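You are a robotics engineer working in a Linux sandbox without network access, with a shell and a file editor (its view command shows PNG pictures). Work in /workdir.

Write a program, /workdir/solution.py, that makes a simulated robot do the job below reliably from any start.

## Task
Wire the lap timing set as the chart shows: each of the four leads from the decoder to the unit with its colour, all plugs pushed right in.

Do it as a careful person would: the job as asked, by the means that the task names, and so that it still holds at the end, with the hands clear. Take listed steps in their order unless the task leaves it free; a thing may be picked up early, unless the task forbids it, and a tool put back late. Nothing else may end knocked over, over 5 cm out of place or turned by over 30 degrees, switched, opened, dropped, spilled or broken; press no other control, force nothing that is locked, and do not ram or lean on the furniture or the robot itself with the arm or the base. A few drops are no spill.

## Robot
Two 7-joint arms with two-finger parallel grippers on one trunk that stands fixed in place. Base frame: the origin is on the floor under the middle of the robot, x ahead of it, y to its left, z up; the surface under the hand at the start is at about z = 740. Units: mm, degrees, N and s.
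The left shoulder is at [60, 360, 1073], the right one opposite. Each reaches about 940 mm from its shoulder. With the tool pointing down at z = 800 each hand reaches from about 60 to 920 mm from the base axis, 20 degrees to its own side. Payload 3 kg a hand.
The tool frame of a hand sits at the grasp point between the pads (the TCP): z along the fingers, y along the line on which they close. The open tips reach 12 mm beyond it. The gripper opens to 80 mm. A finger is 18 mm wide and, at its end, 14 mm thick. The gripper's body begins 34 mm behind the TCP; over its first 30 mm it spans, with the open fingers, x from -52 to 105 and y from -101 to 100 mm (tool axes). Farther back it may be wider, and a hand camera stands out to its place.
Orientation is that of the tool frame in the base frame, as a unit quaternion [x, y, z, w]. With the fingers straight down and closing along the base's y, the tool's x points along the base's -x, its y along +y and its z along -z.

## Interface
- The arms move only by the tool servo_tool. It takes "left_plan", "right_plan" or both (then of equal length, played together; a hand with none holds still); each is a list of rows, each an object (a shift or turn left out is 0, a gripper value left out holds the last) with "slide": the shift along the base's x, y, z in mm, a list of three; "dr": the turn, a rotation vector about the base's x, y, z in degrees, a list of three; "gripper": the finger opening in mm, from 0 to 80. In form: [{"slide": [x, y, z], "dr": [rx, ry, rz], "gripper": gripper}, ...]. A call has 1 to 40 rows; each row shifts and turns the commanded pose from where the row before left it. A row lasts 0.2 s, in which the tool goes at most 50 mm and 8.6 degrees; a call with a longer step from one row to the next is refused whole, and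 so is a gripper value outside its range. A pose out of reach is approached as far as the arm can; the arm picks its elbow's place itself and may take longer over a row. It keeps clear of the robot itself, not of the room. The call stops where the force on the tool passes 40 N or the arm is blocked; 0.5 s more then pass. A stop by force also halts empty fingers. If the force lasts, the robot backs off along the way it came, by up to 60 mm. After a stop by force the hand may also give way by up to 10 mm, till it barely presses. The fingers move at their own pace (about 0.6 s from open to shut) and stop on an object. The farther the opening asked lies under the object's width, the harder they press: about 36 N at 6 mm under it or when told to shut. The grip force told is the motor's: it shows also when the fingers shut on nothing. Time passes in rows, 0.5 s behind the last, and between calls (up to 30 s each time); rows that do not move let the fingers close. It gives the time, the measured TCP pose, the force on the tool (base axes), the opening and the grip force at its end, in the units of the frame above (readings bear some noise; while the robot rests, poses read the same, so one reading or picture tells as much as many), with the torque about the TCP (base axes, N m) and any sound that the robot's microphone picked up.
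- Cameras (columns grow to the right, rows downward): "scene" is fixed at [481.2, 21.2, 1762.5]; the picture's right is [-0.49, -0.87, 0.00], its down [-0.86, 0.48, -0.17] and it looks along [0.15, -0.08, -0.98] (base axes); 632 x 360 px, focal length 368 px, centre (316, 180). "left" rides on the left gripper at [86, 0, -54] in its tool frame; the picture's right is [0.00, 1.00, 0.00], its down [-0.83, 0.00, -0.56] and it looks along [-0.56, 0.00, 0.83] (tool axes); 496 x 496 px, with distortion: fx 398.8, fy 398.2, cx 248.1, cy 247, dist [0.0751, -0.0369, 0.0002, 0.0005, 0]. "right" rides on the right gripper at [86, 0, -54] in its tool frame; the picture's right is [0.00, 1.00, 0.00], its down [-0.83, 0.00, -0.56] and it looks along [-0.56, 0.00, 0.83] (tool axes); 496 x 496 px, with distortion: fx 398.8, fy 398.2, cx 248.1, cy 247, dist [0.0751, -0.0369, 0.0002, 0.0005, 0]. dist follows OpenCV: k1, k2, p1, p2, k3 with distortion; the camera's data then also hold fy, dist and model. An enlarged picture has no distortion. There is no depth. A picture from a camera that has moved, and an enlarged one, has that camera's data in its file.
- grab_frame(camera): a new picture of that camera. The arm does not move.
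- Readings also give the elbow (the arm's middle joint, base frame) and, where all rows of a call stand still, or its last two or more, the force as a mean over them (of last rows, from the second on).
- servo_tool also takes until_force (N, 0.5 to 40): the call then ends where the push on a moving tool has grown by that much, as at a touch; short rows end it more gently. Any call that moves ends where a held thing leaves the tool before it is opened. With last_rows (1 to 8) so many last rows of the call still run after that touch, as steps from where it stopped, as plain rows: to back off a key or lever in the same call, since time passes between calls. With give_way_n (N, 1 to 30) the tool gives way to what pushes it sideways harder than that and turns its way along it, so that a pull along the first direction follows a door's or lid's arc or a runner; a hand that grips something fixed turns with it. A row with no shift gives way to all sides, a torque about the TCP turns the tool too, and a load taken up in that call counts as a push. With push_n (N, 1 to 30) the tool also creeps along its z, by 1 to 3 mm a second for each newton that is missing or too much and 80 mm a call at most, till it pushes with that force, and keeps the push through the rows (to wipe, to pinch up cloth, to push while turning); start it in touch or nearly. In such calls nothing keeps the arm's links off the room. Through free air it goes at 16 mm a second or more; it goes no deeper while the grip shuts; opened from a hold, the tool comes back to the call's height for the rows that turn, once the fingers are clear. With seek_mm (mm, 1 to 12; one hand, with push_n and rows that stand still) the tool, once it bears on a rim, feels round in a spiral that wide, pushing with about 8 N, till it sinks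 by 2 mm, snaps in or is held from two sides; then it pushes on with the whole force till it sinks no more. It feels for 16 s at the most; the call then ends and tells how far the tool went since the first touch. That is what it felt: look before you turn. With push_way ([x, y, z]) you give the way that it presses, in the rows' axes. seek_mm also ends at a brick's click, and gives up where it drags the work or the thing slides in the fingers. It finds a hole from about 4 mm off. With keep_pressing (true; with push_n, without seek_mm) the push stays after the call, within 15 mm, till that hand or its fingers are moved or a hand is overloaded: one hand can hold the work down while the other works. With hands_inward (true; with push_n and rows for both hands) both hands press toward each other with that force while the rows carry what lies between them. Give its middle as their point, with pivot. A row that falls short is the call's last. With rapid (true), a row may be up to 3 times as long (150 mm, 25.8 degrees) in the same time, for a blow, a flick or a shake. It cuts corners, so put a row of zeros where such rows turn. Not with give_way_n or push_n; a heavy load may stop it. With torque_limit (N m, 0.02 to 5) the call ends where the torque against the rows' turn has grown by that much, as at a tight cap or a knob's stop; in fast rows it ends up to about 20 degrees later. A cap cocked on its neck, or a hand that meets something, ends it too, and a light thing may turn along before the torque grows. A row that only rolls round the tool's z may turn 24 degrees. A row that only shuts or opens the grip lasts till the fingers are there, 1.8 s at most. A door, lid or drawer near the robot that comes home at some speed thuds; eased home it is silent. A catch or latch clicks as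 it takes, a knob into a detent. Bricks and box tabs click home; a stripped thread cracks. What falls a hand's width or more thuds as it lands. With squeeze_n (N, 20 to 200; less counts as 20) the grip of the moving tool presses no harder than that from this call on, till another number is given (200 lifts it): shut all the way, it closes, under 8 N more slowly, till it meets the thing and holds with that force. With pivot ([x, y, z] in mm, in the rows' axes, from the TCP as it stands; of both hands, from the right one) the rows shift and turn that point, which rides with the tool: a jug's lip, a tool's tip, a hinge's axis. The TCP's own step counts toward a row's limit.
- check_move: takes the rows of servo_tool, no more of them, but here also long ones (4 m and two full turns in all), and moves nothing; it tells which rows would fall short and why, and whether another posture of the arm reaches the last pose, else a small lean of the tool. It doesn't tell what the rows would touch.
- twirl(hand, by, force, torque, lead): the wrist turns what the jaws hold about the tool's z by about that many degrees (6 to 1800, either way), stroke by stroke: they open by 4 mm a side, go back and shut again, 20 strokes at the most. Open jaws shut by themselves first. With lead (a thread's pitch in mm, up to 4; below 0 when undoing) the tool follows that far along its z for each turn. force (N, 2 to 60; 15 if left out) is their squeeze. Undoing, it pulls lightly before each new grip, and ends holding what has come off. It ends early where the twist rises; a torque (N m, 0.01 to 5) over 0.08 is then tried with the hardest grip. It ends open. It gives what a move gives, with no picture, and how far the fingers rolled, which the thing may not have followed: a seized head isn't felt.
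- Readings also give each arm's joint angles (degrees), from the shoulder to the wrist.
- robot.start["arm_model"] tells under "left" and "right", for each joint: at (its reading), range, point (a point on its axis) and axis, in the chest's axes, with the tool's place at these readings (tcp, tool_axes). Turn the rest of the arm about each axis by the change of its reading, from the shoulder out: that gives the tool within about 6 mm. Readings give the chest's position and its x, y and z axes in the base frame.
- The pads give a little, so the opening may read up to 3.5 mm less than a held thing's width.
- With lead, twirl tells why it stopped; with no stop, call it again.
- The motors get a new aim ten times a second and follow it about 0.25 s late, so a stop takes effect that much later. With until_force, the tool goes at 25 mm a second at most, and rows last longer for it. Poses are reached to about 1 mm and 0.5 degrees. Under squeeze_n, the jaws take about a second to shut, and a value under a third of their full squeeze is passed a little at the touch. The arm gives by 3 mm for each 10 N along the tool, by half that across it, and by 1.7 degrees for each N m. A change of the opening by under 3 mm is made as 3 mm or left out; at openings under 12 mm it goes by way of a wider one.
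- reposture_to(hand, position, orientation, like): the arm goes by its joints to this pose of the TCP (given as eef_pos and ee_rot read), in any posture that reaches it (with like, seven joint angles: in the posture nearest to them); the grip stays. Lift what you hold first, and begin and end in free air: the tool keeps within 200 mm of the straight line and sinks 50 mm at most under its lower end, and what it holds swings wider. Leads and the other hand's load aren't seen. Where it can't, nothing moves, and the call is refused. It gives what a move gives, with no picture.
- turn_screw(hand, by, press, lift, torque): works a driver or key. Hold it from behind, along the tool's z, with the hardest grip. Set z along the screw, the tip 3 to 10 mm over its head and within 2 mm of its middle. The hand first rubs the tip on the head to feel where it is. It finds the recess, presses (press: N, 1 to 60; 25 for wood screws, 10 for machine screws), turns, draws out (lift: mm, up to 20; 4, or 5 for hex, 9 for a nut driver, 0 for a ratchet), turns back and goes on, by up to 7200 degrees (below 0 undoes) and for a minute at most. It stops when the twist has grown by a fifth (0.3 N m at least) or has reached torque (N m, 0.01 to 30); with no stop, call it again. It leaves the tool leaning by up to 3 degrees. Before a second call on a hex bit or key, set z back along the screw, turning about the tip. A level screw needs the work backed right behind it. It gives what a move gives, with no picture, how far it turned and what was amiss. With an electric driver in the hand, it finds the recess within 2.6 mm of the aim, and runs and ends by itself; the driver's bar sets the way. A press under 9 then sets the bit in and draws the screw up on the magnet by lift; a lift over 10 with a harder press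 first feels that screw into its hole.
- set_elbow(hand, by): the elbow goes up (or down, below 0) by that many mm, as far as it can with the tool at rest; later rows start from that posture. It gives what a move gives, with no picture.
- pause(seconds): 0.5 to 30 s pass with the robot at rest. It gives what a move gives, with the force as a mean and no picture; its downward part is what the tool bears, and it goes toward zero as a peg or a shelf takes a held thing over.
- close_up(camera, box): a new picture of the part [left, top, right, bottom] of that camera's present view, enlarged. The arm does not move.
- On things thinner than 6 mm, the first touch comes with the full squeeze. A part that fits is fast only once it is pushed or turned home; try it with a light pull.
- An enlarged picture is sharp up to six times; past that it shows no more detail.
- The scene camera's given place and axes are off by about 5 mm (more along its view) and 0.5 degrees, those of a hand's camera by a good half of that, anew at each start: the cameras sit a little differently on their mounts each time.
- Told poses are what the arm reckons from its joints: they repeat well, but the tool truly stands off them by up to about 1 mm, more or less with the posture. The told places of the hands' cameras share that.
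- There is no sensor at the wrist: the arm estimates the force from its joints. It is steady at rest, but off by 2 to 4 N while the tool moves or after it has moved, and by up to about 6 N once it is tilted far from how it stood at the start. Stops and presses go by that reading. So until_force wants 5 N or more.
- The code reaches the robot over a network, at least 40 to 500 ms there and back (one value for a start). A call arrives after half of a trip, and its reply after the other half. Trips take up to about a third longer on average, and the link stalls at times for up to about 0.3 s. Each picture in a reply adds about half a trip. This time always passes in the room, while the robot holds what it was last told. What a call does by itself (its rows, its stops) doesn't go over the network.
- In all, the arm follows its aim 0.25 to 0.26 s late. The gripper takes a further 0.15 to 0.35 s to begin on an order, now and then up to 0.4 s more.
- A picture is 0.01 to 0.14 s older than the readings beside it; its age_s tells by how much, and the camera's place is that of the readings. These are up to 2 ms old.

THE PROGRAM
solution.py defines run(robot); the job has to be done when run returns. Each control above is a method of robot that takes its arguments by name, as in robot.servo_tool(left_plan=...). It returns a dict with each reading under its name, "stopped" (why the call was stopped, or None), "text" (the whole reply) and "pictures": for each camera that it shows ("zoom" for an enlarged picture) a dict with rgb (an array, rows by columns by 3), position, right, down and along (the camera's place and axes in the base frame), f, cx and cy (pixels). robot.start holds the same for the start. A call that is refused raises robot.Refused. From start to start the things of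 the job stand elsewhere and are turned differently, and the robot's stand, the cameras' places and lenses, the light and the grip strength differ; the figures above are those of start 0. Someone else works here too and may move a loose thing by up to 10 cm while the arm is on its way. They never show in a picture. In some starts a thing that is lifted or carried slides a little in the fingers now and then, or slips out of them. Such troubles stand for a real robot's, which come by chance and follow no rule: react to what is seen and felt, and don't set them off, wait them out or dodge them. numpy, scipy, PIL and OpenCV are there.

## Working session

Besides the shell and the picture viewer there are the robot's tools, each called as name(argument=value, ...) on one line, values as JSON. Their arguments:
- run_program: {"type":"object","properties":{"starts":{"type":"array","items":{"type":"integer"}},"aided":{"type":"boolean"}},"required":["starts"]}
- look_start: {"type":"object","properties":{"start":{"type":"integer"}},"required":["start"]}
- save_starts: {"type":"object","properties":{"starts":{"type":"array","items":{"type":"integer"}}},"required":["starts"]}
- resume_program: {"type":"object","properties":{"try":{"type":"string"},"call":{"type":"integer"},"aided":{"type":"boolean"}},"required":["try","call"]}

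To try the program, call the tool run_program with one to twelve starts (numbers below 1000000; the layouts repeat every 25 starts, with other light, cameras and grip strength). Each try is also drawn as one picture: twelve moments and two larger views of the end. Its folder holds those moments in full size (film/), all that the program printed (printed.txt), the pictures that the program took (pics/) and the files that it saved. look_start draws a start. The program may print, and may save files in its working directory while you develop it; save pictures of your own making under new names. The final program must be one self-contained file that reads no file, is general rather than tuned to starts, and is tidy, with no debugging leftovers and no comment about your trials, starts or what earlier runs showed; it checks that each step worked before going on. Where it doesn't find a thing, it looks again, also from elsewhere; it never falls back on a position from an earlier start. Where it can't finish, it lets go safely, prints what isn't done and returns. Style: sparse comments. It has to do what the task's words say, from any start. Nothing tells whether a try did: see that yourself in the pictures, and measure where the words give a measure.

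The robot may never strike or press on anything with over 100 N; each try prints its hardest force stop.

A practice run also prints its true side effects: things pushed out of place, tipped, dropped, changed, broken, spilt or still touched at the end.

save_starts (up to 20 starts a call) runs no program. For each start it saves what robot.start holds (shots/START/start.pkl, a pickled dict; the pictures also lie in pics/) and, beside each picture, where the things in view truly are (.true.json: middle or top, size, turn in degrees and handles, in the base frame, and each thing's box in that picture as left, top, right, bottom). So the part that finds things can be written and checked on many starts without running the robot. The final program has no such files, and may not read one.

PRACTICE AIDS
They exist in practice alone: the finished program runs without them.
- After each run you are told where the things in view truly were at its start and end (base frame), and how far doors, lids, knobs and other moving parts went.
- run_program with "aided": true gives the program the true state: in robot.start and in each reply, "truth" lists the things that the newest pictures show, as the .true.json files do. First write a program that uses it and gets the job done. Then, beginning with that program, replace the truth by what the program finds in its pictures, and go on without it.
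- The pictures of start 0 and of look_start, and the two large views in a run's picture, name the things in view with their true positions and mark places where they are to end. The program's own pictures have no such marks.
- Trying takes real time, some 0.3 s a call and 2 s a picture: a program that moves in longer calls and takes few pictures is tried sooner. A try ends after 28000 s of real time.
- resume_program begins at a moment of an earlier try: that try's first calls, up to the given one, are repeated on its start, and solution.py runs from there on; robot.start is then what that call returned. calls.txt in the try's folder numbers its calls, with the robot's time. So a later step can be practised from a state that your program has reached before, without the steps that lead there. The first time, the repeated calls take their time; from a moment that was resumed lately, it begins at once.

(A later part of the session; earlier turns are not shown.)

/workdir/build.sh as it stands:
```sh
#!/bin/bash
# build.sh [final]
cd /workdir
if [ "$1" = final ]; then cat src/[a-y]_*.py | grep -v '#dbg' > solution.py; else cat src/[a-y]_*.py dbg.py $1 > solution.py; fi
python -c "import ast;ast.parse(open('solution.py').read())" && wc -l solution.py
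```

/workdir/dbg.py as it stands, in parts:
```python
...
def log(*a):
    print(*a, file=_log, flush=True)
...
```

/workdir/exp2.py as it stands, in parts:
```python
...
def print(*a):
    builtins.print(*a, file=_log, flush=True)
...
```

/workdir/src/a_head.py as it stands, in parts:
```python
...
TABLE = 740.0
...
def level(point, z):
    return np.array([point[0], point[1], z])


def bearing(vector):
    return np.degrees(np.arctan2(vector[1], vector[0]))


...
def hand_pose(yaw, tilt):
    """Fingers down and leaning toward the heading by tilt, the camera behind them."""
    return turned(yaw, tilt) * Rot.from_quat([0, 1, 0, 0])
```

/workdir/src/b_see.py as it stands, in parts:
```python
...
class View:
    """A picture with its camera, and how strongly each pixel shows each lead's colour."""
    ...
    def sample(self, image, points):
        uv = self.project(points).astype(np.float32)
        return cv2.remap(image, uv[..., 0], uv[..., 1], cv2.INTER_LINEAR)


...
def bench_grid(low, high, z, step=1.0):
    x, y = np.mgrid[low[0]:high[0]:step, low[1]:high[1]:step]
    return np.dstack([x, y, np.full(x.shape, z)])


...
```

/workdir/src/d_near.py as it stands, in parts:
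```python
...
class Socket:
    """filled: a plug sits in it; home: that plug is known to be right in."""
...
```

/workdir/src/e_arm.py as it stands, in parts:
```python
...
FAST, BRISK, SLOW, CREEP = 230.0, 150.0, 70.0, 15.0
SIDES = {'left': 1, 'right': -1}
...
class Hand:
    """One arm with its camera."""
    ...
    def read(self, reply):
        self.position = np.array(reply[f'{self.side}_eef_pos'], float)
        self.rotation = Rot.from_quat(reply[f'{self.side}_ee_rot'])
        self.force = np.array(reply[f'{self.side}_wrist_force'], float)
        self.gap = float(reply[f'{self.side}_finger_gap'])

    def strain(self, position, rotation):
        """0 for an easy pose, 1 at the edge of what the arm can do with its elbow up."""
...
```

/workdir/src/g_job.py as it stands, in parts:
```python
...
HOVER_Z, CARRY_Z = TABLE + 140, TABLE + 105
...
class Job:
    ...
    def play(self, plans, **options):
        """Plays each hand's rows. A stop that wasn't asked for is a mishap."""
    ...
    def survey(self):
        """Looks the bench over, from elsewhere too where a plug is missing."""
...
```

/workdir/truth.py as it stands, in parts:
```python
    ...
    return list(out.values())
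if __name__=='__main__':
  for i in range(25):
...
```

```bash
cd /workdir && cat dev.py | head -40; for i in 0 1 2 3 4 5 6 7 8 9 10 11; do echo -n "$i: "; grep scene runs/012_start$i/log.txt | sed -E 's/\[[^]]*\]//g; s/ --  len//g'; done
cat > ortho.py <<'EOF'
from dev import *
import pickle, types
def load(path):
    d = pickle.load(open(path, 'rb'))
    robot = types.SimpleNamespace(start=d['start'])
    hands = [Hand(robot, s) for s in SIDES]
    sockets = [Socket(*s) for s in d['sockets']]
    views = [View(*v) for v in d['views']]
    return hands, sockets, views
def ortho(views, low, high, step=0.6):
    g = bench_grid(low, high, TABLE + 3, step)
    k = np.argmin([np.abs(g[..., 1] - v.position[1]) for v in views], 0)
    ims = [v.sample(v.rgb, g) for v in views]
    im = np.where(k[..., None] == 0, ims[0], ims[1])
    return np.ascontiguousarray(np.clip(im, 0, 255).astype(np.uint8)[::-1, ::-1, ::-1])
if __name__ == '__main__':
    T = []
    for i in (0, 1, 3, 4, 5, 6, 7, 8, 11):
        hands, sockets, views = load(f'runs/012_start{i}/survey.pkl')
        y0 = {0: 50, 1: -100, 3: -330, 4: 50, 5: -150, 6: -150, 7: 50, 8: 50, 11: -130}[i]
        im = ortho(views, (420, y0), (740, y0 + 300), 0.62)
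        cv2.putText(im, str(i), (5, 20), 0, 0.7, (0, 0, 0), 2); T.append(im)
    cv2.imwrite('v/a.png', np.vstack([np.hstack(T[k:k + 3]) for k in (0, 3, 6)]))
EOF
python ortho.py
```

```text
import pickle,time,sys,json,glob
exec(''.join(open(f).read() for f in sorted(glob.glob('/workdir/src/[a-y]_*.py'))))
np.set_printoptions(precision=1,suppress=True,linewidth=200)
def start_view(i,h):
    s=pickle.load(open(f'/workdir/shots/{i}/start.pkl','rb'))
    p=s['pictures'][h]; m,roll=fit_mount([p],s[h+'_finger_gap'])
    A=np.array([p['right'],p['down'],p['along']]); pos=np.array(s[h+'_eef_pos'])-m@A
    return View(p,pos,roll@A,white_gains(p))
def raw_view(f,gains=None):
    if f.endswith('.pkl'):
        P=pickle.load(open(f,'rb'))['pictures']; p=P['zoom'] if 'zoom' in P else list(P.values())[0]
    else:
        p=json.load(open(f.replace('.png','.json'))); p['rgb']=cv2.imread(f)[...,::-1].copy()
    return View(p,p['position'],[p['right'],p['down'],p['along']],white_gains(p) if gains is None else gains)
def overlay(v,colour,middle,rot,r=36,S=300,shapes=None,chan=False):
    c=v.project(middle); k=v.focal[0]/((middle-v.position)@v.axes[2]); z=S/(2*r*k)
    M=np.array([[z,0,S/2-z*c[0]],[0,z,S/2-z*c[1]]])
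    src=np.clip(v.rgb,0,255).astype(np.uint8) if not chan else cv2.cvtColor((np.clip(v.colour[colour],0,1)*255).astype(np.uint8),cv2.COLOR_GRAY2RGB)
    im=cv2.warpAffine(src,M,(S,S),flags=cv2.INTER_CUBIC)
    for sh in shapes or [BODY_SHAPE,BOOT_SHAPE]:
        q=v.project(middle+rot.apply(sh))*z+M[:,2]
        cv2.polylines(im,[(cv2.convexHull(q.astype(np.float32))*16).astype(np.int32)],True,(255,0,255),1,cv2.LINE_AA,4)
    return im
def sheet(ims,n,f='/workdir/v/a.png'):
    ims=list(ims)
    while len(ims)%n: ims.append(ims[0]*0)
    cv2.imwrite(f,np.vstack([np.hstack(ims[i:i+n]) for i in range(0,len(ims),n)])[...,::-1])
0: scene 0 r 376 under  | y 376 under  | g 376 under  | b 372 under y
1: scene 0 r 376 under  | y 376 under  | g 372 under  | b 372 under y
2: scene 0 r 372 under  | y 376 under  | g 372 under  | b 372 under 
3: scene 0 r 372 under g | y 372 under  | g 372 under  | b 372 under 
4: scene 0 r 376 under  | y 376 under  | g 372 under  | b 372 under y
5: scene 0 r 376 under b | y 376 under  | g 372 under  | b 372 under 
6: scene 0 r 380 under  | y 376 under  | g 372 under  | b 376 under r
7: scene 0 r 376 under  | y 376 under  | g 372 under  | b 372 under 
8: scene 0 r 372 under  | y 372 under  | g 376 under  | b 372 under y
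9: scene 0 r 376 under  | y 372 under  | g 372 under  | b 368 under 
10: scene 0 r 372 under  | y 376 under  | g 372 under  | b 372 under 
11: scene 0 r 376 under g | y 372 under  | g 372 under b | b 380 under 
```

View /workdir/v/a.png

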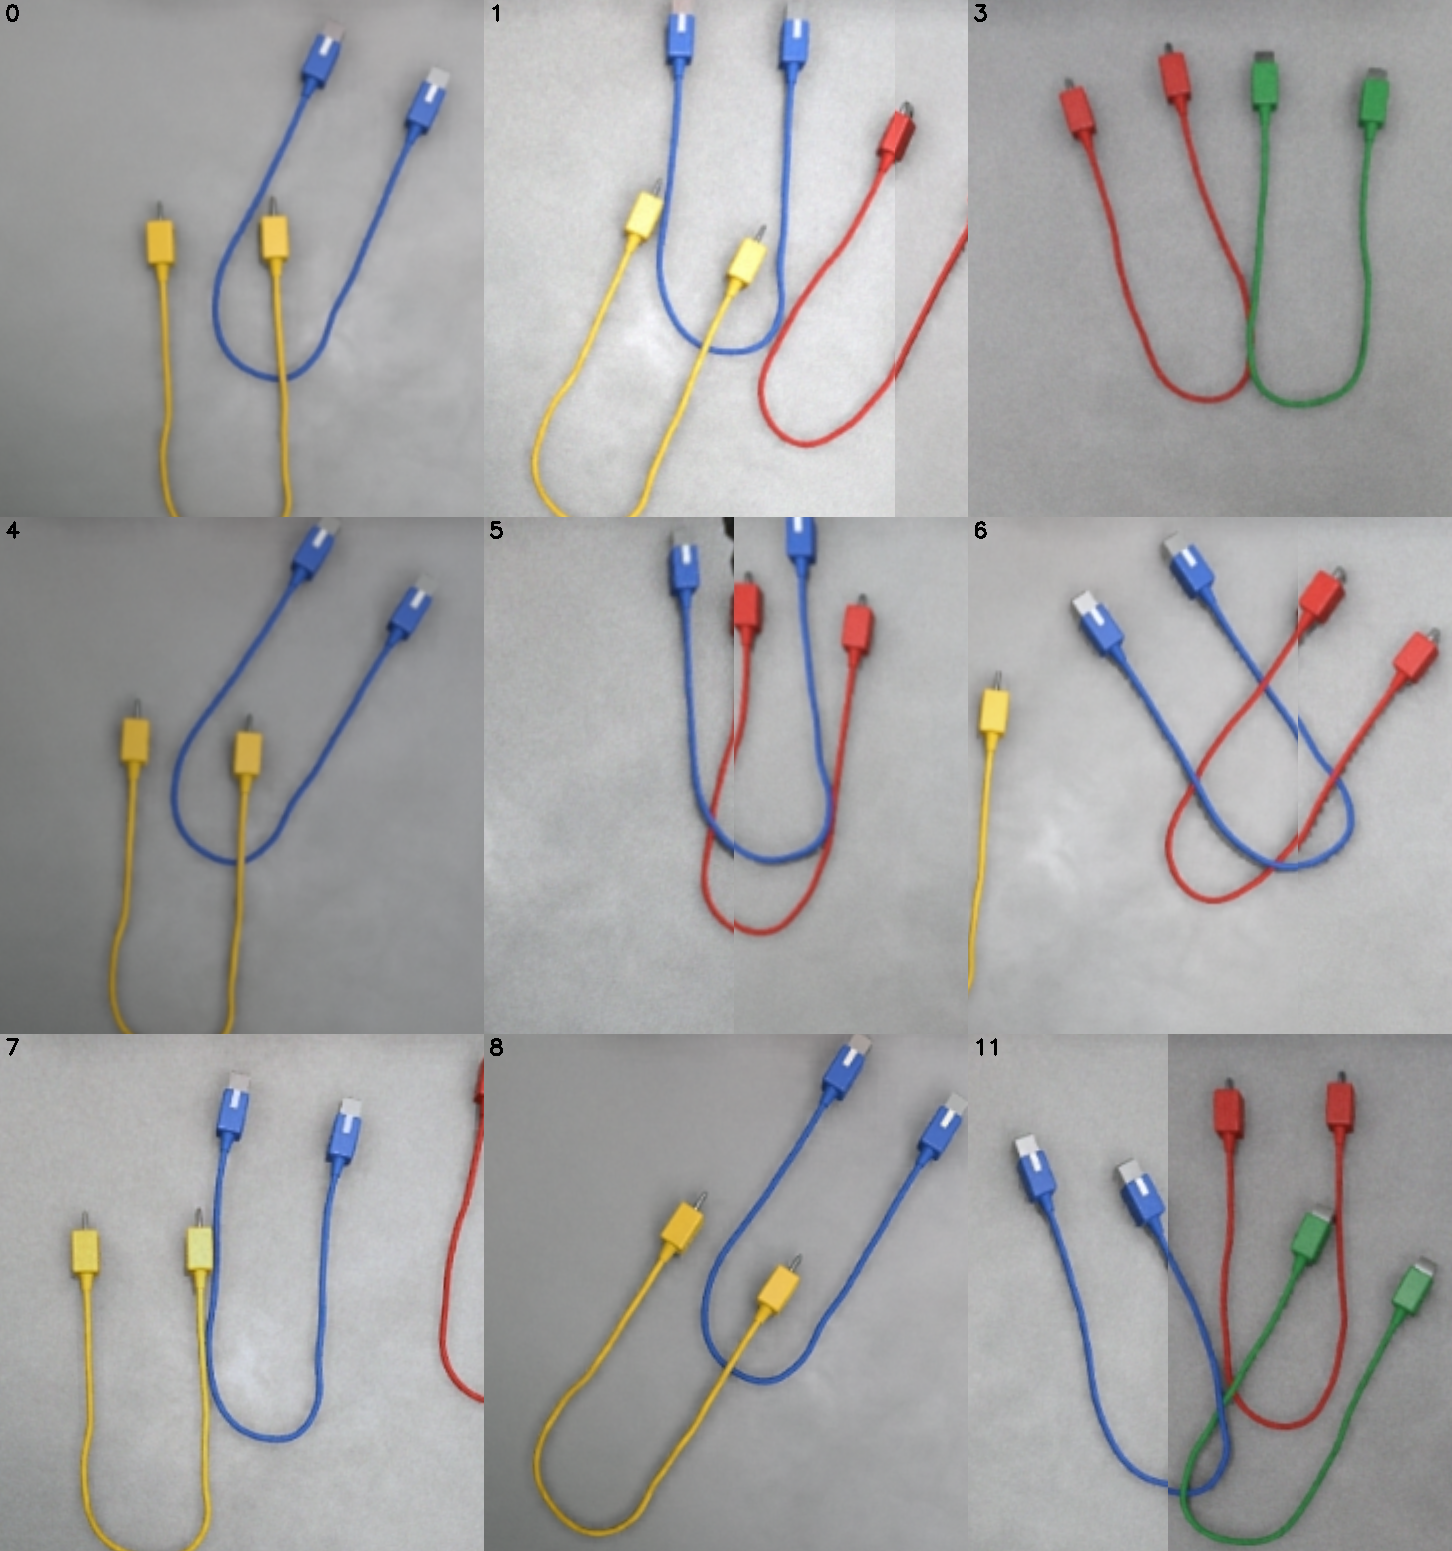

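```bash
cd /workdir && python - <<'EOF'
import re,glob
for f in sorted(glob.glob('runs/011_*/log.txt')):
    L=open(f).read().split('\n'); col=None
    for i,l in enumerate(L):
        if l.startswith('== seat'): col=l.split("'")[1][0]+('D' if 'decoder' in l else 'U')
        if l.startswith('touch at'):
            x0=float(re.findall(r'[-\d.]+',l)[0]); s=''
            for m in L[i+1:]:
                if m.startswith('depth'): break
                n=re.findall(r'-?\d+\.?\d*',m); s+=' %.0f:%.0f'%(float(n[1])-x0,-float(n[4]))+('*' if 'snap' in m else '')
            print(f[9:16],col,s)
EOF
grep -B8 -A1 'blue cord was missed' runs/011_start0/log.txt | cut -c1-170;  grep -B5 'in the way' runs/011_start3/log.txt | cut -c1-220; grep -B3 'out of reach' runs/011_start9/log.txt | cut -c1-250
```

```text
start0/ yD  -2:0 -1:-1 1:1 2:2 3:4 5:3 6:3 7:5 7:9 8:12 8:15 12:10*
start0/ yU  -2:-1 -1:-0 0:0 2:2 3:2 3:4 6:3 7:6 7:6 8:10 8:14 12:9*
start0/ rU  -2:1 -1:-0 1:1 2:4 2:6 3:6 4:8 5:11 6:11 9:8*
start0/ rD  -2:-0 -1:-0 0:2 2:4 2:6 4:8 4:9 4:13 5:14 9:6*
start0/ bU  -2:1 -1:1 0:2 2:5 3:6 5:6 5:7 6:11 6:13 7:17 10:10*
start0/ bD  -2:1 -1:3 0:4 1:6 1:9 1:15 1:21 1:23 1:30 -1:-0 7:3
start0/ bD  -2:-0 -1:-0 0:3 1:4 2:6 4:4 5:7 6:10 6:11 7:15 10:9*
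start0/ gU  -2:0 -1:2 -0:4 0:6 1:9 2:12 3:15 6:10*
start0/ gD  -2:2 -1:3 -0:6 0:8 1:10 2:13 2:16 6:12*
start15 gU  -2:2 -1:-0 0:-0 1:1 3:4 3:6 4:9 5:11 5:14 9:9*
start15 gD  -2:-0 -1:0 1:2 2:3 2:5 4:7 4:9 5:12 8:8*
start15 bU  -2:2 -0:1 1:-0 2:2 3:5 4:6 6:4 7:6 7:8 8:11 8:14 12:8*
start15 bD  -2:1 -0:1 1:0 2:0 4:2 5:4 5:6 8:4 8:6 8:9 9:13 10:17 13:10*
start15 yD  -3:-1 -1:-0 0:-1 2:-2 3:2 4:4 5:6 7:4 8:7 8:9 9:11 10:13 13:10 14:10*
start15 yU  -2:-0 -1:1 1:-1 2:-0 3:2 4:2 5:5 7:3 8:5 9:8 10:11 10:13 13:8*
start15 rU  -1:-1 -0:-0 1:-2 2:-1 4:3 4:4 5:7 6:9 7:12 7:14 11:9*
start15 rD  -2:-1 -1:-1 1:1 2:3 3:4 4:7 5:7 5:10 6:12 7:15 10:8*
start3/ gU  -2:-1 -1:-1 1:0 2:2 3:3 3:5 4:9 5:12 6:13 9:8*
start3/ gD  -3:-0 -1:0 1:-1 2:1 3:3 3:4 4:10 5:9 5:13 6:16 9:8*
start3/ bU  -2:0 -0:-1 1:-2 2:1 3:3 4:6 6:2 7:4 8:9 8:12 8:13 12:7*
start3/ bD  -2:-1 -1:-1 1:-2 2:-1 3:0 5:4 5:4 8:3 8:6 9:9 10:11 13:7*
start3/ yD  -2:-0 -0:-1 1:-1 2:-0 4:1 5:4 6:6 8:3 8:4 9:7 10:9 11:12 14:8*
start3/ yU  -2:-0 -1:-1 0:-1 2:-0 3:0 4:2 6:5 7:4 9:6 9:8 10:11 11:13 13:9 14:9*
start3/ rD  -2:-1 -1:-1 1:-0 2:-0 4:1 4:4 5:6 6:7 7:8 7:12 8:14 12:7*
start9/ gU  -3:0 -1:1 -0:4 0:5 1:8 2:10 3:12 3:15 7:8*
start9/ gD  -2:1 -1:1 -0:3 1:5 1:9 2:9 3:12 4:15 7:10*
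start9/ bU  -2:0 0:-0 1:-0 2:1 3:4 4:6 6:4 7:6 7:9 8:12 9:15 12:9*
start9/ bD  -2:-0 -0:-0 0:1 2:3 2:6 5:5 5:7 6:10 6:11 7:14 8:16 12:10*
start9/ rD  -2:-1 -0:-1 0:1 1:3 2:5 3:6 4:9 5:12 6:14 9:9*
start9/ rU  -2:-1 -1:-0 1:-0 1:2 2:3 3:6 4:6 5:10 6:12 9:9*
start9/ yD  -2:-1 -1:-1 1:0 2:-0 3:1 4:3 5:4 7:3 8:5 9:8 9:11 10:14 13:9*
start9/ yU  -2:-1 -1:-1 0:-1 2:-0 3:3 4:4 6:3 7:4 8:6 8:9 9:12 10:13 13:8*
  t4.2 l [ 499.8  184.3 1149.6] F [ 1.  -0.3  1.1] g 80.1 0.2 j [10, -2, 8, 107, 7, 95, 18] ely 336 
scene 0 r -- [(674, -40, -24, 0.04), (644, -103, -24, 0.04)] len 372 under  | y -- [(587, 249, 2, 0.07), (590, 179, 2, 0.08)] len 376 under  | g -- [(697, -263, 13, 0.03)
next yellow [('blue', True)]
== tow Tow(colour='blue', hand=<<run_path>.Hand object at 0x7f284853ec10>, point=array([511.4, 195.7, 743. ]), yaw=np.float64(57.29478640904745), axis=np.float64(-23.7853
  t10.0 r [512.2 194.5 851. ] F [ 0.1 -1.7 -0.8] g 18.0 0.0 j [37, 46, 18, 84, -16, 52, 2] ely 364 
  t12.2 r [510.7 196.7 759.4] F [ 1.9 -3.1 -1.8] g 18.0 0.0 j [39, 56, 15, 82, -18, 44, 3] ely 364 
  t13.9 r [511.1 196.9 756.4] F [ 0.5 -1.3  0.2] g 18.0 0.0 j [39, 56, 15, 82, -18, 44, 3] ely 364 ["stopped in row 3 (right hand): the force on the tool changed by as mu
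  t15.3 r [511.2 196.8 756.6] F [ 0.8 -1.6 -0.2] g 0.0 27.7 j [39, 56, 15, 82, -18, 44, 3] ely 364 
!! MISHAP the blue cord was missed
  t16.6 r [510.9 195.8 756. ] F [ 1.2 -1.4  1.1] g 24.9 0.1 j [39, 56, 15, 82, -18, 44, 3] ely 364 
  t522.3 l [446.9   1.4 879.7] F [ 3.3 -0.7  0.5] g 26.8 0.1 j [28, 15, 14, 130, 6, 38, 65] ely 268 
seen Plug(colour='red', middle=array([448.9,   1.2, 746.5]), yaw=np.float64(21.027986116634025), roll=0.0, misfit=np.float64(0.025408431256237582))
grasp Grasp(hand=<<run_path>.Hand object at 0x7f70bd354c20>, position=array([442.3,  -1.3, 756. ]), yaw=np.float64(31.027986116634025), tilt=24.0, back=20.0, cost=np.float64(2.1540808880425786)) [442.3  -1.3 756. ]
  t526.4 l [441.7  -1.9 771.5] F [1.7 0.6 0.1] g 29.8 0.1 j [65, 31, -19, 130, -41, 22, 119] ely 164 
  t528.0 l [442.6  -1.7 765.5] F [1.  1.5 1.4] g 29.8 0.1 j [66, 32, -20, 129, -40, 21, 118] ely 158 ["stopped in row 4 (left hand): the force on the tool changed by as much as was asked; the commanded pose now lies on t
!! MISHAP something is in the way of the red plug
--
  t538.3 l [448.   -0.2 879.7] F [1.7 2.2 1.7] g 27.5 0.0 j [64, 17, -23, 129, 22, 41, 53] ely 226 
seen Plug(colour='red', middle=array([449.5,   1.6, 746.5]), yaw=np.float64(20.15889887206515), roll=0.0, misfit=np.float64(0.026324059903670323))
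grasp Grasp(hand=<<run_path>.Hand object at 0x7f70bd354c20>, position=array([443. ,  -0.8, 756. ]), yaw=np.float64(30.15889887206515), tilt=24.0, back=20.0, cost=np.float64(2.161253662258615)) [443.   -0.8 756. ]
  t542.4 l [442.1  -1.8 772.4] F [0.7 1.6 1.3] g 30.5 0.0 j [86, 36, -37, 133, -12, 15, 97] ely 123 
  t544.0 l [442.5  -1.3 765.3] F [2.1 2.6 0.3] g 30.5 0.1 j [86, 38, -36, 132, -12, 14, 98] ely 118 ["stopped in row 4 (left hand): the force on the tool changed by as much as was asked; the commanded pose now lies on th
!! MISHAP something is in the way of the red plug
  t92.0 r [529.5 185.6 760.2] F [0.7 0.1 0.2] g 17.6 0.0 j [58, 56, -10, 81, 12, 44, -12] ely 348 
  t93.3 r [529.3 185.4 752.6] F [ 0.3  0.2 -0.4] g 17.6 0.0 j [57, 57, -10, 80, 12, 44, -12] ely 348 
  t94.4 r [529.4 185.6 753. ] F [ 0.4  0.3 -0.2] g 3.1 25.0 j [57, 56, -10, 80, 12, 44, -12] ely 348 
  t96.8 r [606.3 146.1 933.8] F [ 0.4 -0.2 -0.3] g 3.1 24.8 j [30, 72, 10, 27, 26, 101, -19] ely 348 ['right hand out of reach, approached as far as the arm can: row 8 (row 8: the arm is stretched; short by 8.0 mm and 2.0 degrees)']
!! MISHAP a pose was out of reach
--
  t110.1 r [504.  213.  759.5] F [ 0.5 -0.1  0.9] g 18.1 0.1 j [46, 56, 7, 80, -8, 45, 4] ely 350 
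  t112.1 r [503.7 213.  752.2] F [ 0.7 -0.2  1.8] g 18.1 0.1 j [46, 57, 7, 79, -9, 44, 5] ely 350 
  t113.4 r [503.7 213.1 752.1] F [ 0.6 -0.3  1.7] g 3.1 25.4 j [47, 57, 7, 78, -9, 45, 5] ely 350 
  t116.2 r [601.3 153.9 955.4] F [ 1.5 -0.5 -0.5] g 3.1 25.3 j [23, 71, 29, 32, 17, 98, -14] ely 350 ['right hand out of reach, approached as far as the arm can: row 10 (row 10: the arm is stretched; short by 24.0 mm and 5.0 degrees)']
!! MISHAP a pose was out of reach
```

```bash
cd /workdir && cat > exp4.py <<'EOF'

def run(robot):
    job = Job(robot)
    hand = job.hands[0]
    job.play({h: h.rows([(np.array([500, 390 * h.sign, TABLE + 380]), hand_pose(0, -10), FAST)]) for h in job.hands})
    log(robot.start['arm_model']['left'])
    for x, y in ((690, 0), (600, 200), (520, -100), (480, 100), (650, 350), (330, -50), (620, -150)):
        for tilt in (0, 27):
            s = ''; why = set()
            for yaw in range(-220, 221, 20):
                rows, p, r = [], hand.position, hand.rotation
                hover = np.array([x, y, HOVER_Z])
                way = [(p + (hover - p) * k / 4, hand_pose(yaw * k / 4, -8)) for k in (1, 2, 3, 4)] + [(level(hover, CARRY_Z), hand_pose(yaw, tilt)), (level(hover, TABLE + 16), hand_pose(yaw, tilt))]
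                for q, rr in way:
                    rows.append({'slide': (q - p).tolist(), 'dr': (rr * r.inv()).as_rotvec(degrees=True).tolist()}); p, r = q, rr
                t = robot.check_move(left_plan=rows)['text']
                ok = 'short' not in t or 'no row' in t.lower()
                why.add(t[:260])
                st = hand.strain(p, r)
                s += ' %4s' % (('%.1f' % st) if ok else 'X%.1f' % st)
            log(x, y, tilt, 'b%4d' % bearing(hover - hand.shoulder), s)
            if x == 690 and tilt: log(*why, sep='\n')
EOF
./build.sh exp4.py
```

```text
1205 solution.py
```

run_program(starts=[0])

```text
start 0: the program crashed; ended at 15 s after 47 calls; force stops 0; side effects: none; picture: runs/013_start0/film.png
truly, at the start (base frame, mm): red lead middle [557.0, -21.0, 743.0]; red plug middle [674.0, -39.0, 746.0], turned -116.0 degrees; red plug middle [644.0, -102.0, 746.0], turned -116.0 degrees; yellow lead middle [475.0, 211.0, 744.0]; yellow plug middle [589.0, 251.0, 746.0], turned -88.0 degrees; yellow plug middle [592.0, 181.0, 747.0], turned -88.0 degrees; blue lead middle [581.0, 167.0, 743.0]; blue plug middle [700.0, 152.0, 746.0], turned -114.0 degrees; blue plug middle [672.0, 89.0, 746.0], turned -114.0 degrees; green lead middle [595.0, -323.0, 743.0]; green plug middle [696.0, -262.0, 746.0], turned -76.0 degrees; green plug middle [713.0, -329.0, 746.0], turned -76.0 degrees; wiring chart middle [950.0, -5.0, 926.0], turned -90.0 degrees
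truly, at the end (base frame, mm): red lead middle [557.0, -21.0, 743.0]; red plug middle [674.0, -39.0, 746.0], turned -116.0 degrees; red plug middle [644.0, -102.0, 746.0], turned -116.0 degrees; yellow lead middle [475.0, 211.0, 744.0]; yellow plug middle [589.0, 251.0, 746.0], turned -88.0 degrees; yellow plug middle [592.0, 181.0, 747.0], turned -88.0 degrees; blue lead middle [581.0, 167.0, 743.0]; blue plug middle [700.0, 152.0, 746.0], turned -114.0 degrees; blue plug middle [672.0, 89.0, 746.0], turned -114.0 degrees; green lead middle [595.0, -323.0, 743.0]; green plug middle [696.0, -262.0, 746.0], turned -76.0 degrees; green plug middle [713.0, -329.0, 746.0], turned -76.0 degrees
Traceback (most recent call last):
  File "solution.py", line 1205, in run
    if x == 690 and tilt: log(*why, sep='\n')
                          ~~~^^^^^^^^^^^^^^^^
TypeError: log() got an unexpected keyword argument 'sep'
```

```bash
cd /workdir && cut -c1-1200 runs/013_start0/log.txt; sed -i "s/log(\*why, sep='\\\\n')/[log(w) for w in list(why)[:6]]/" exp4.py && ./build.sh exp4.py
```

```text
  t1.9 l [ 501.   389.7 1119.7] F [0.5 0.1 1. ] g 80.1 0.0 j [2, -14, -5, 125, -2, 79, -2] ely 368 
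{'at': [10.66, -12.3, 6.78, 134.15, 1.66, 58.07, 16.45], 'range': [[-164.0, 164.0], [-99.0, 99.0], [-164.0, 164.0], [6.0, 174.0], [-164.0, 164.0], [-33.0, 179.0], [-209.0, 119.0]], 'point': [[60.0, 360.0, 0.0], [60.0, 360.0, 0.0], [-6.1, 372.5, 308.8], [70.7, 348.1, 326.2], [424.5, 241.4, 193.1], [424.5, 241.4, 193.1], [508.9, 216.6, 86.1]], 'axis': [[0.0, 0.0, -1.0], [0.185, 0.9827, 0.0], [0.2093, -0.0394, -0.9771], [0.2971, 0.9545, 0.0251], [-0.8142, 0.2395, 0.5289], [0.2825, 0.9593, 0.0005], [-0.0001, -0.0005, 1.0]], 'slides': [False, False, False, False, False, False, False], 'tcp': [509.0, 216.7, -13.9], 'tool_axes': [[-1.0, -0.0007, -0.0001], [-0.0007, 1.0, 0.0005], [0.0001, 0.0005, -1.0]]}
690 0 0 b -29   0.7  0.7  0.7  0.7  0.7  0.7  0.7  0.7  0.7  0.7  0.7  0.7  0.7  0.7  0.7  0.7  0.7 X0.7 X0.7 X0.7 X0.7 X0.7 X0.7
690 0 27 b -29  X1.4 X1.4 X1.3  1.2  1.0  0.8  0.6  0.4  0.3  0.3  0.3  0.3  0.4  0.6  0.8  1.0 X1.2 X1.3 X1.4 X1.4 X1.3 X1.2 X1.0
1205 solution.py
```

run_program(starts=[0])

```text
start 0: the program ran to its end; ended at 95 s after 323 calls; force stops 0; side effects: none; picture: runs/014_start0/film.png
truly, at the start (base frame, mm): red lead middle [557.0, -21.0, 743.0]; red plug middle [674.0, -39.0, 746.0], turned -116.0 degrees; red plug middle [644.0, -102.0, 746.0], turned -116.0 degrees; yellow lead middle [475.0, 211.0, 744.0]; yellow plug middle [589.0, 251.0, 746.0], turned -88.0 degrees; yellow plug middle [592.0, 181.0, 747.0], turned -88.0 degrees; blue lead middle [581.0, 167.0, 743.0]; blue plug middle [700.0, 152.0, 746.0], turned -114.0 degrees; blue plug middle [672.0, 89.0, 746.0], turned -114.0 degrees; green lead middle [595.0, -323.0, 743.0]; green plug middle [696.0, -262.0, 746.0], turned -76.0 degrees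; green plug middle [713.0, -329.0, 746.0], turned -76.0 degrees; wiring chart middle [950.0, -5.0, 926.0], turned -90.0 degrees
truly, at the end (base frame, mm): red lead middle [557.0, -21.0, 743.0]; red plug middle [674.0, -39.0, 746.0], turned -116.0 degrees; red plug middle [644.0, -102.0, 746.0], turned -116.0 degrees; yellow lead middle [475.0, 211.0, 744.0]; yellow plug middle [589.0, 251.0, 746.0], turned -88.0 degrees; yellow plug middle [592.0, 181.0, 747.0], turned -88.0 degrees; blue lead middle [581.0, 167.0, 743.0]; blue plug middle [700.0, 152.0, 746.0], turned -114.0 degrees; blue plug middle [672.0, 89.0, 746.0], turned -114.0 degrees; green lead middle [595.0, -323.0, 743.0]; green plug middle [696.0, -262.0, 746.0], turned -76.0 degrees; green plug middle [713.0, -329.0, 746.0], turned -76.0 degrees
```

```bash
cd /workdir && python -c "print(' '*15+''.join('%5d'%y for y in range(-220,221,20)))"; tail -n +3 runs/014_start0/log.txt | cut -c1-230
```

```text
                -220 -200 -180 -160 -140 -120 -100  -80  -60  -40  -20    0   20   40   60   80  100  120  140  160  180  200  220
690 0 0 b -29   0.7  0.7  0.7  0.7  0.7  0.7  0.7  0.7  0.7  0.7  0.7  0.7  0.7  0.7  0.7  0.7  0.7 X0.7 X0.7 X0.7 X0.7 X0.7 X0.7
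690 0 27 b -29  X1.4 X1.4 X1.3  1.2  1.0  0.8  0.6  0.4  0.3  0.3  0.3  0.3  0.4  0.6  0.8  1.0 X1.2 X1.3 X1.4 X1.4 X1.3 X1.2 X1.0
left hand would fall short: row 5, 6 (row 5: joint 7 at its end (1 is at the shoulder); short by 27.0 mm and 27.0 degrees; no clear posture reaches the last pose from here; it does with the tool turned by [-9.0, -27.0, -10.0] degr
left hand would fall short: row 5, 6 (row 5: the arm is stretched; short by 5.0 mm and 5.0 degrees; no clear posture reaches the last pose from here; it does with the tool turned by [-10.0, -28.0, 0.0] degrees about the base axes)
left hand would fall short: row 6 (row 6: the arm is stretched; short by 79.0 mm and 1.0 degrees; no clear posture reaches the last pose from here; it does with the tool turned by [0.0, -30.0, 0.0] degrees about the base axes)
left hand would fall short: row 6 (row 6: joint 2, 7 at its end (1 is at the shoulder); short by 11.0 mm and 0.0 degrees; another posture of the arm reaches the last pose)
left hand would fall short: row 4, 5, 6 (row 4: joint 7 at its end (1 is at the shoulder); short by 83.0 mm and 27.0 degrees; no clear posture reaches the last pose from here; it does with the tool turned by [-10.0, -28.0, 0.0] de
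left hand would fall short: row 4, 5, 6 (row 4: joint 7 at its end (1 is at the shoulder); short by 42.0 mm and 12.0 degrees; no clear posture reaches the last pose from here; it does with the tool turned by [1.0, -28.0, -10.0] de
600 200 0 b -16   0.0  0.0  0.0  0.0  0.0  0.0  0.0  0.0  0.0  0.0  0.0  0.0  0.0  0.0  0.0  0.0  0.0  0.0  0.0 X0.0 X0.0 X0.0 X0.0
600 200 27 b -16   0.3  0.3  0.3  0.2  0.0  0.0  0.0  0.0  0.2  0.6  0.8  0.7  0.4  0.0  0.0  0.0  0.0  0.1 X0.3 X0.3 X0.3 X0.2 X0.0
520 -100 0 b -45   0.4  0.4  0.4  0.4  0.4  0.4  0.4  0.4  0.4  0.4  0.4  0.4  0.4  0.4  0.4  0.4  0.4 X0.4 X0.4 X0.4 X0.4 X0.4 X0.4
520 -100 27 b -45   0.9  0.8  0.7  0.5  0.3  0.1  0.1  0.2  0.3  0.4  0.6  0.7  0.7  0.7  0.7  0.6 X0.8 X0.9 X0.9 X0.8 X0.7 X0.5 X0.3
480 100 0 b -31   0.0  0.0  0.0  0.0  0.0  0.0  0.0  0.0  0.0  0.0  0.0  0.0  0.0  0.0  0.0  0.0  0.0  0.0 X0.0 X0.0 X0.0 X0.0 X0.0
480 100 27 b -31   0.0  0.0  0.0  0.0  0.0  0.0  0.0  0.4  0.9  1.1  1.1  0.8  0.3  0.3  0.3  0.2  0.2  0.0 X0.0 X0.0 X0.0 X0.0 X0.0
650 350 0 b   0   0.0  0.0  0.0  0.0  0.0  0.0  0.0  0.0  0.0  0.0  0.0  0.0  0.0  0.0  0.0  0.0  0.0  0.0  0.0  0.0 X0.0 X0.0 X0.0
650 350 27 b   0   0.4  0.5  0.5  0.4  0.3  0.2  0.0  0.0  0.0  0.2  0.5  0.7  0.5  0.2  0.0  0.0  0.0  0.2  0.4 X0.5 X0.5 X0.4 X0.3
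330 -50 0 b -56   0.9  0.9  0.9  0.9  0.9  0.9  0.9  0.9  0.9  0.9  0.9  0.9  0.9  0.9  0.9  0.9  0.9 X0.9 X0.9 X0.9 X0.9 X0.9 X0.9
330 -50 27 b -56   0.8  0.6  0.5  0.5  0.4  0.4  0.6  1.0  1.1  1.1  1.2  1.3  1.3  1.3  1.2  1.1  1.0 X0.9 X0.8 X0.6 X0.5 X0.5 X0.4
620 -150 0 b -42   0.9  0.9  0.9  0.9  0.9  0.9  0.9  0.9  0.9  0.9  0.9  0.9  0.9  0.9  0.9  0.9  0.9 X0.9 X0.9 X0.9 X0.9 X0.9 X0.9
620 -150 27 b -42  X1.6 X1.5 X1.4 X1.3  1.1  0.9  0.7  0.6  0.5  0.5  0.5  0.6  0.7  0.9  1.1 X1.3 X1.5 X1.6 X1.6 X1.5 X1.4 X1.3 X1.1
```

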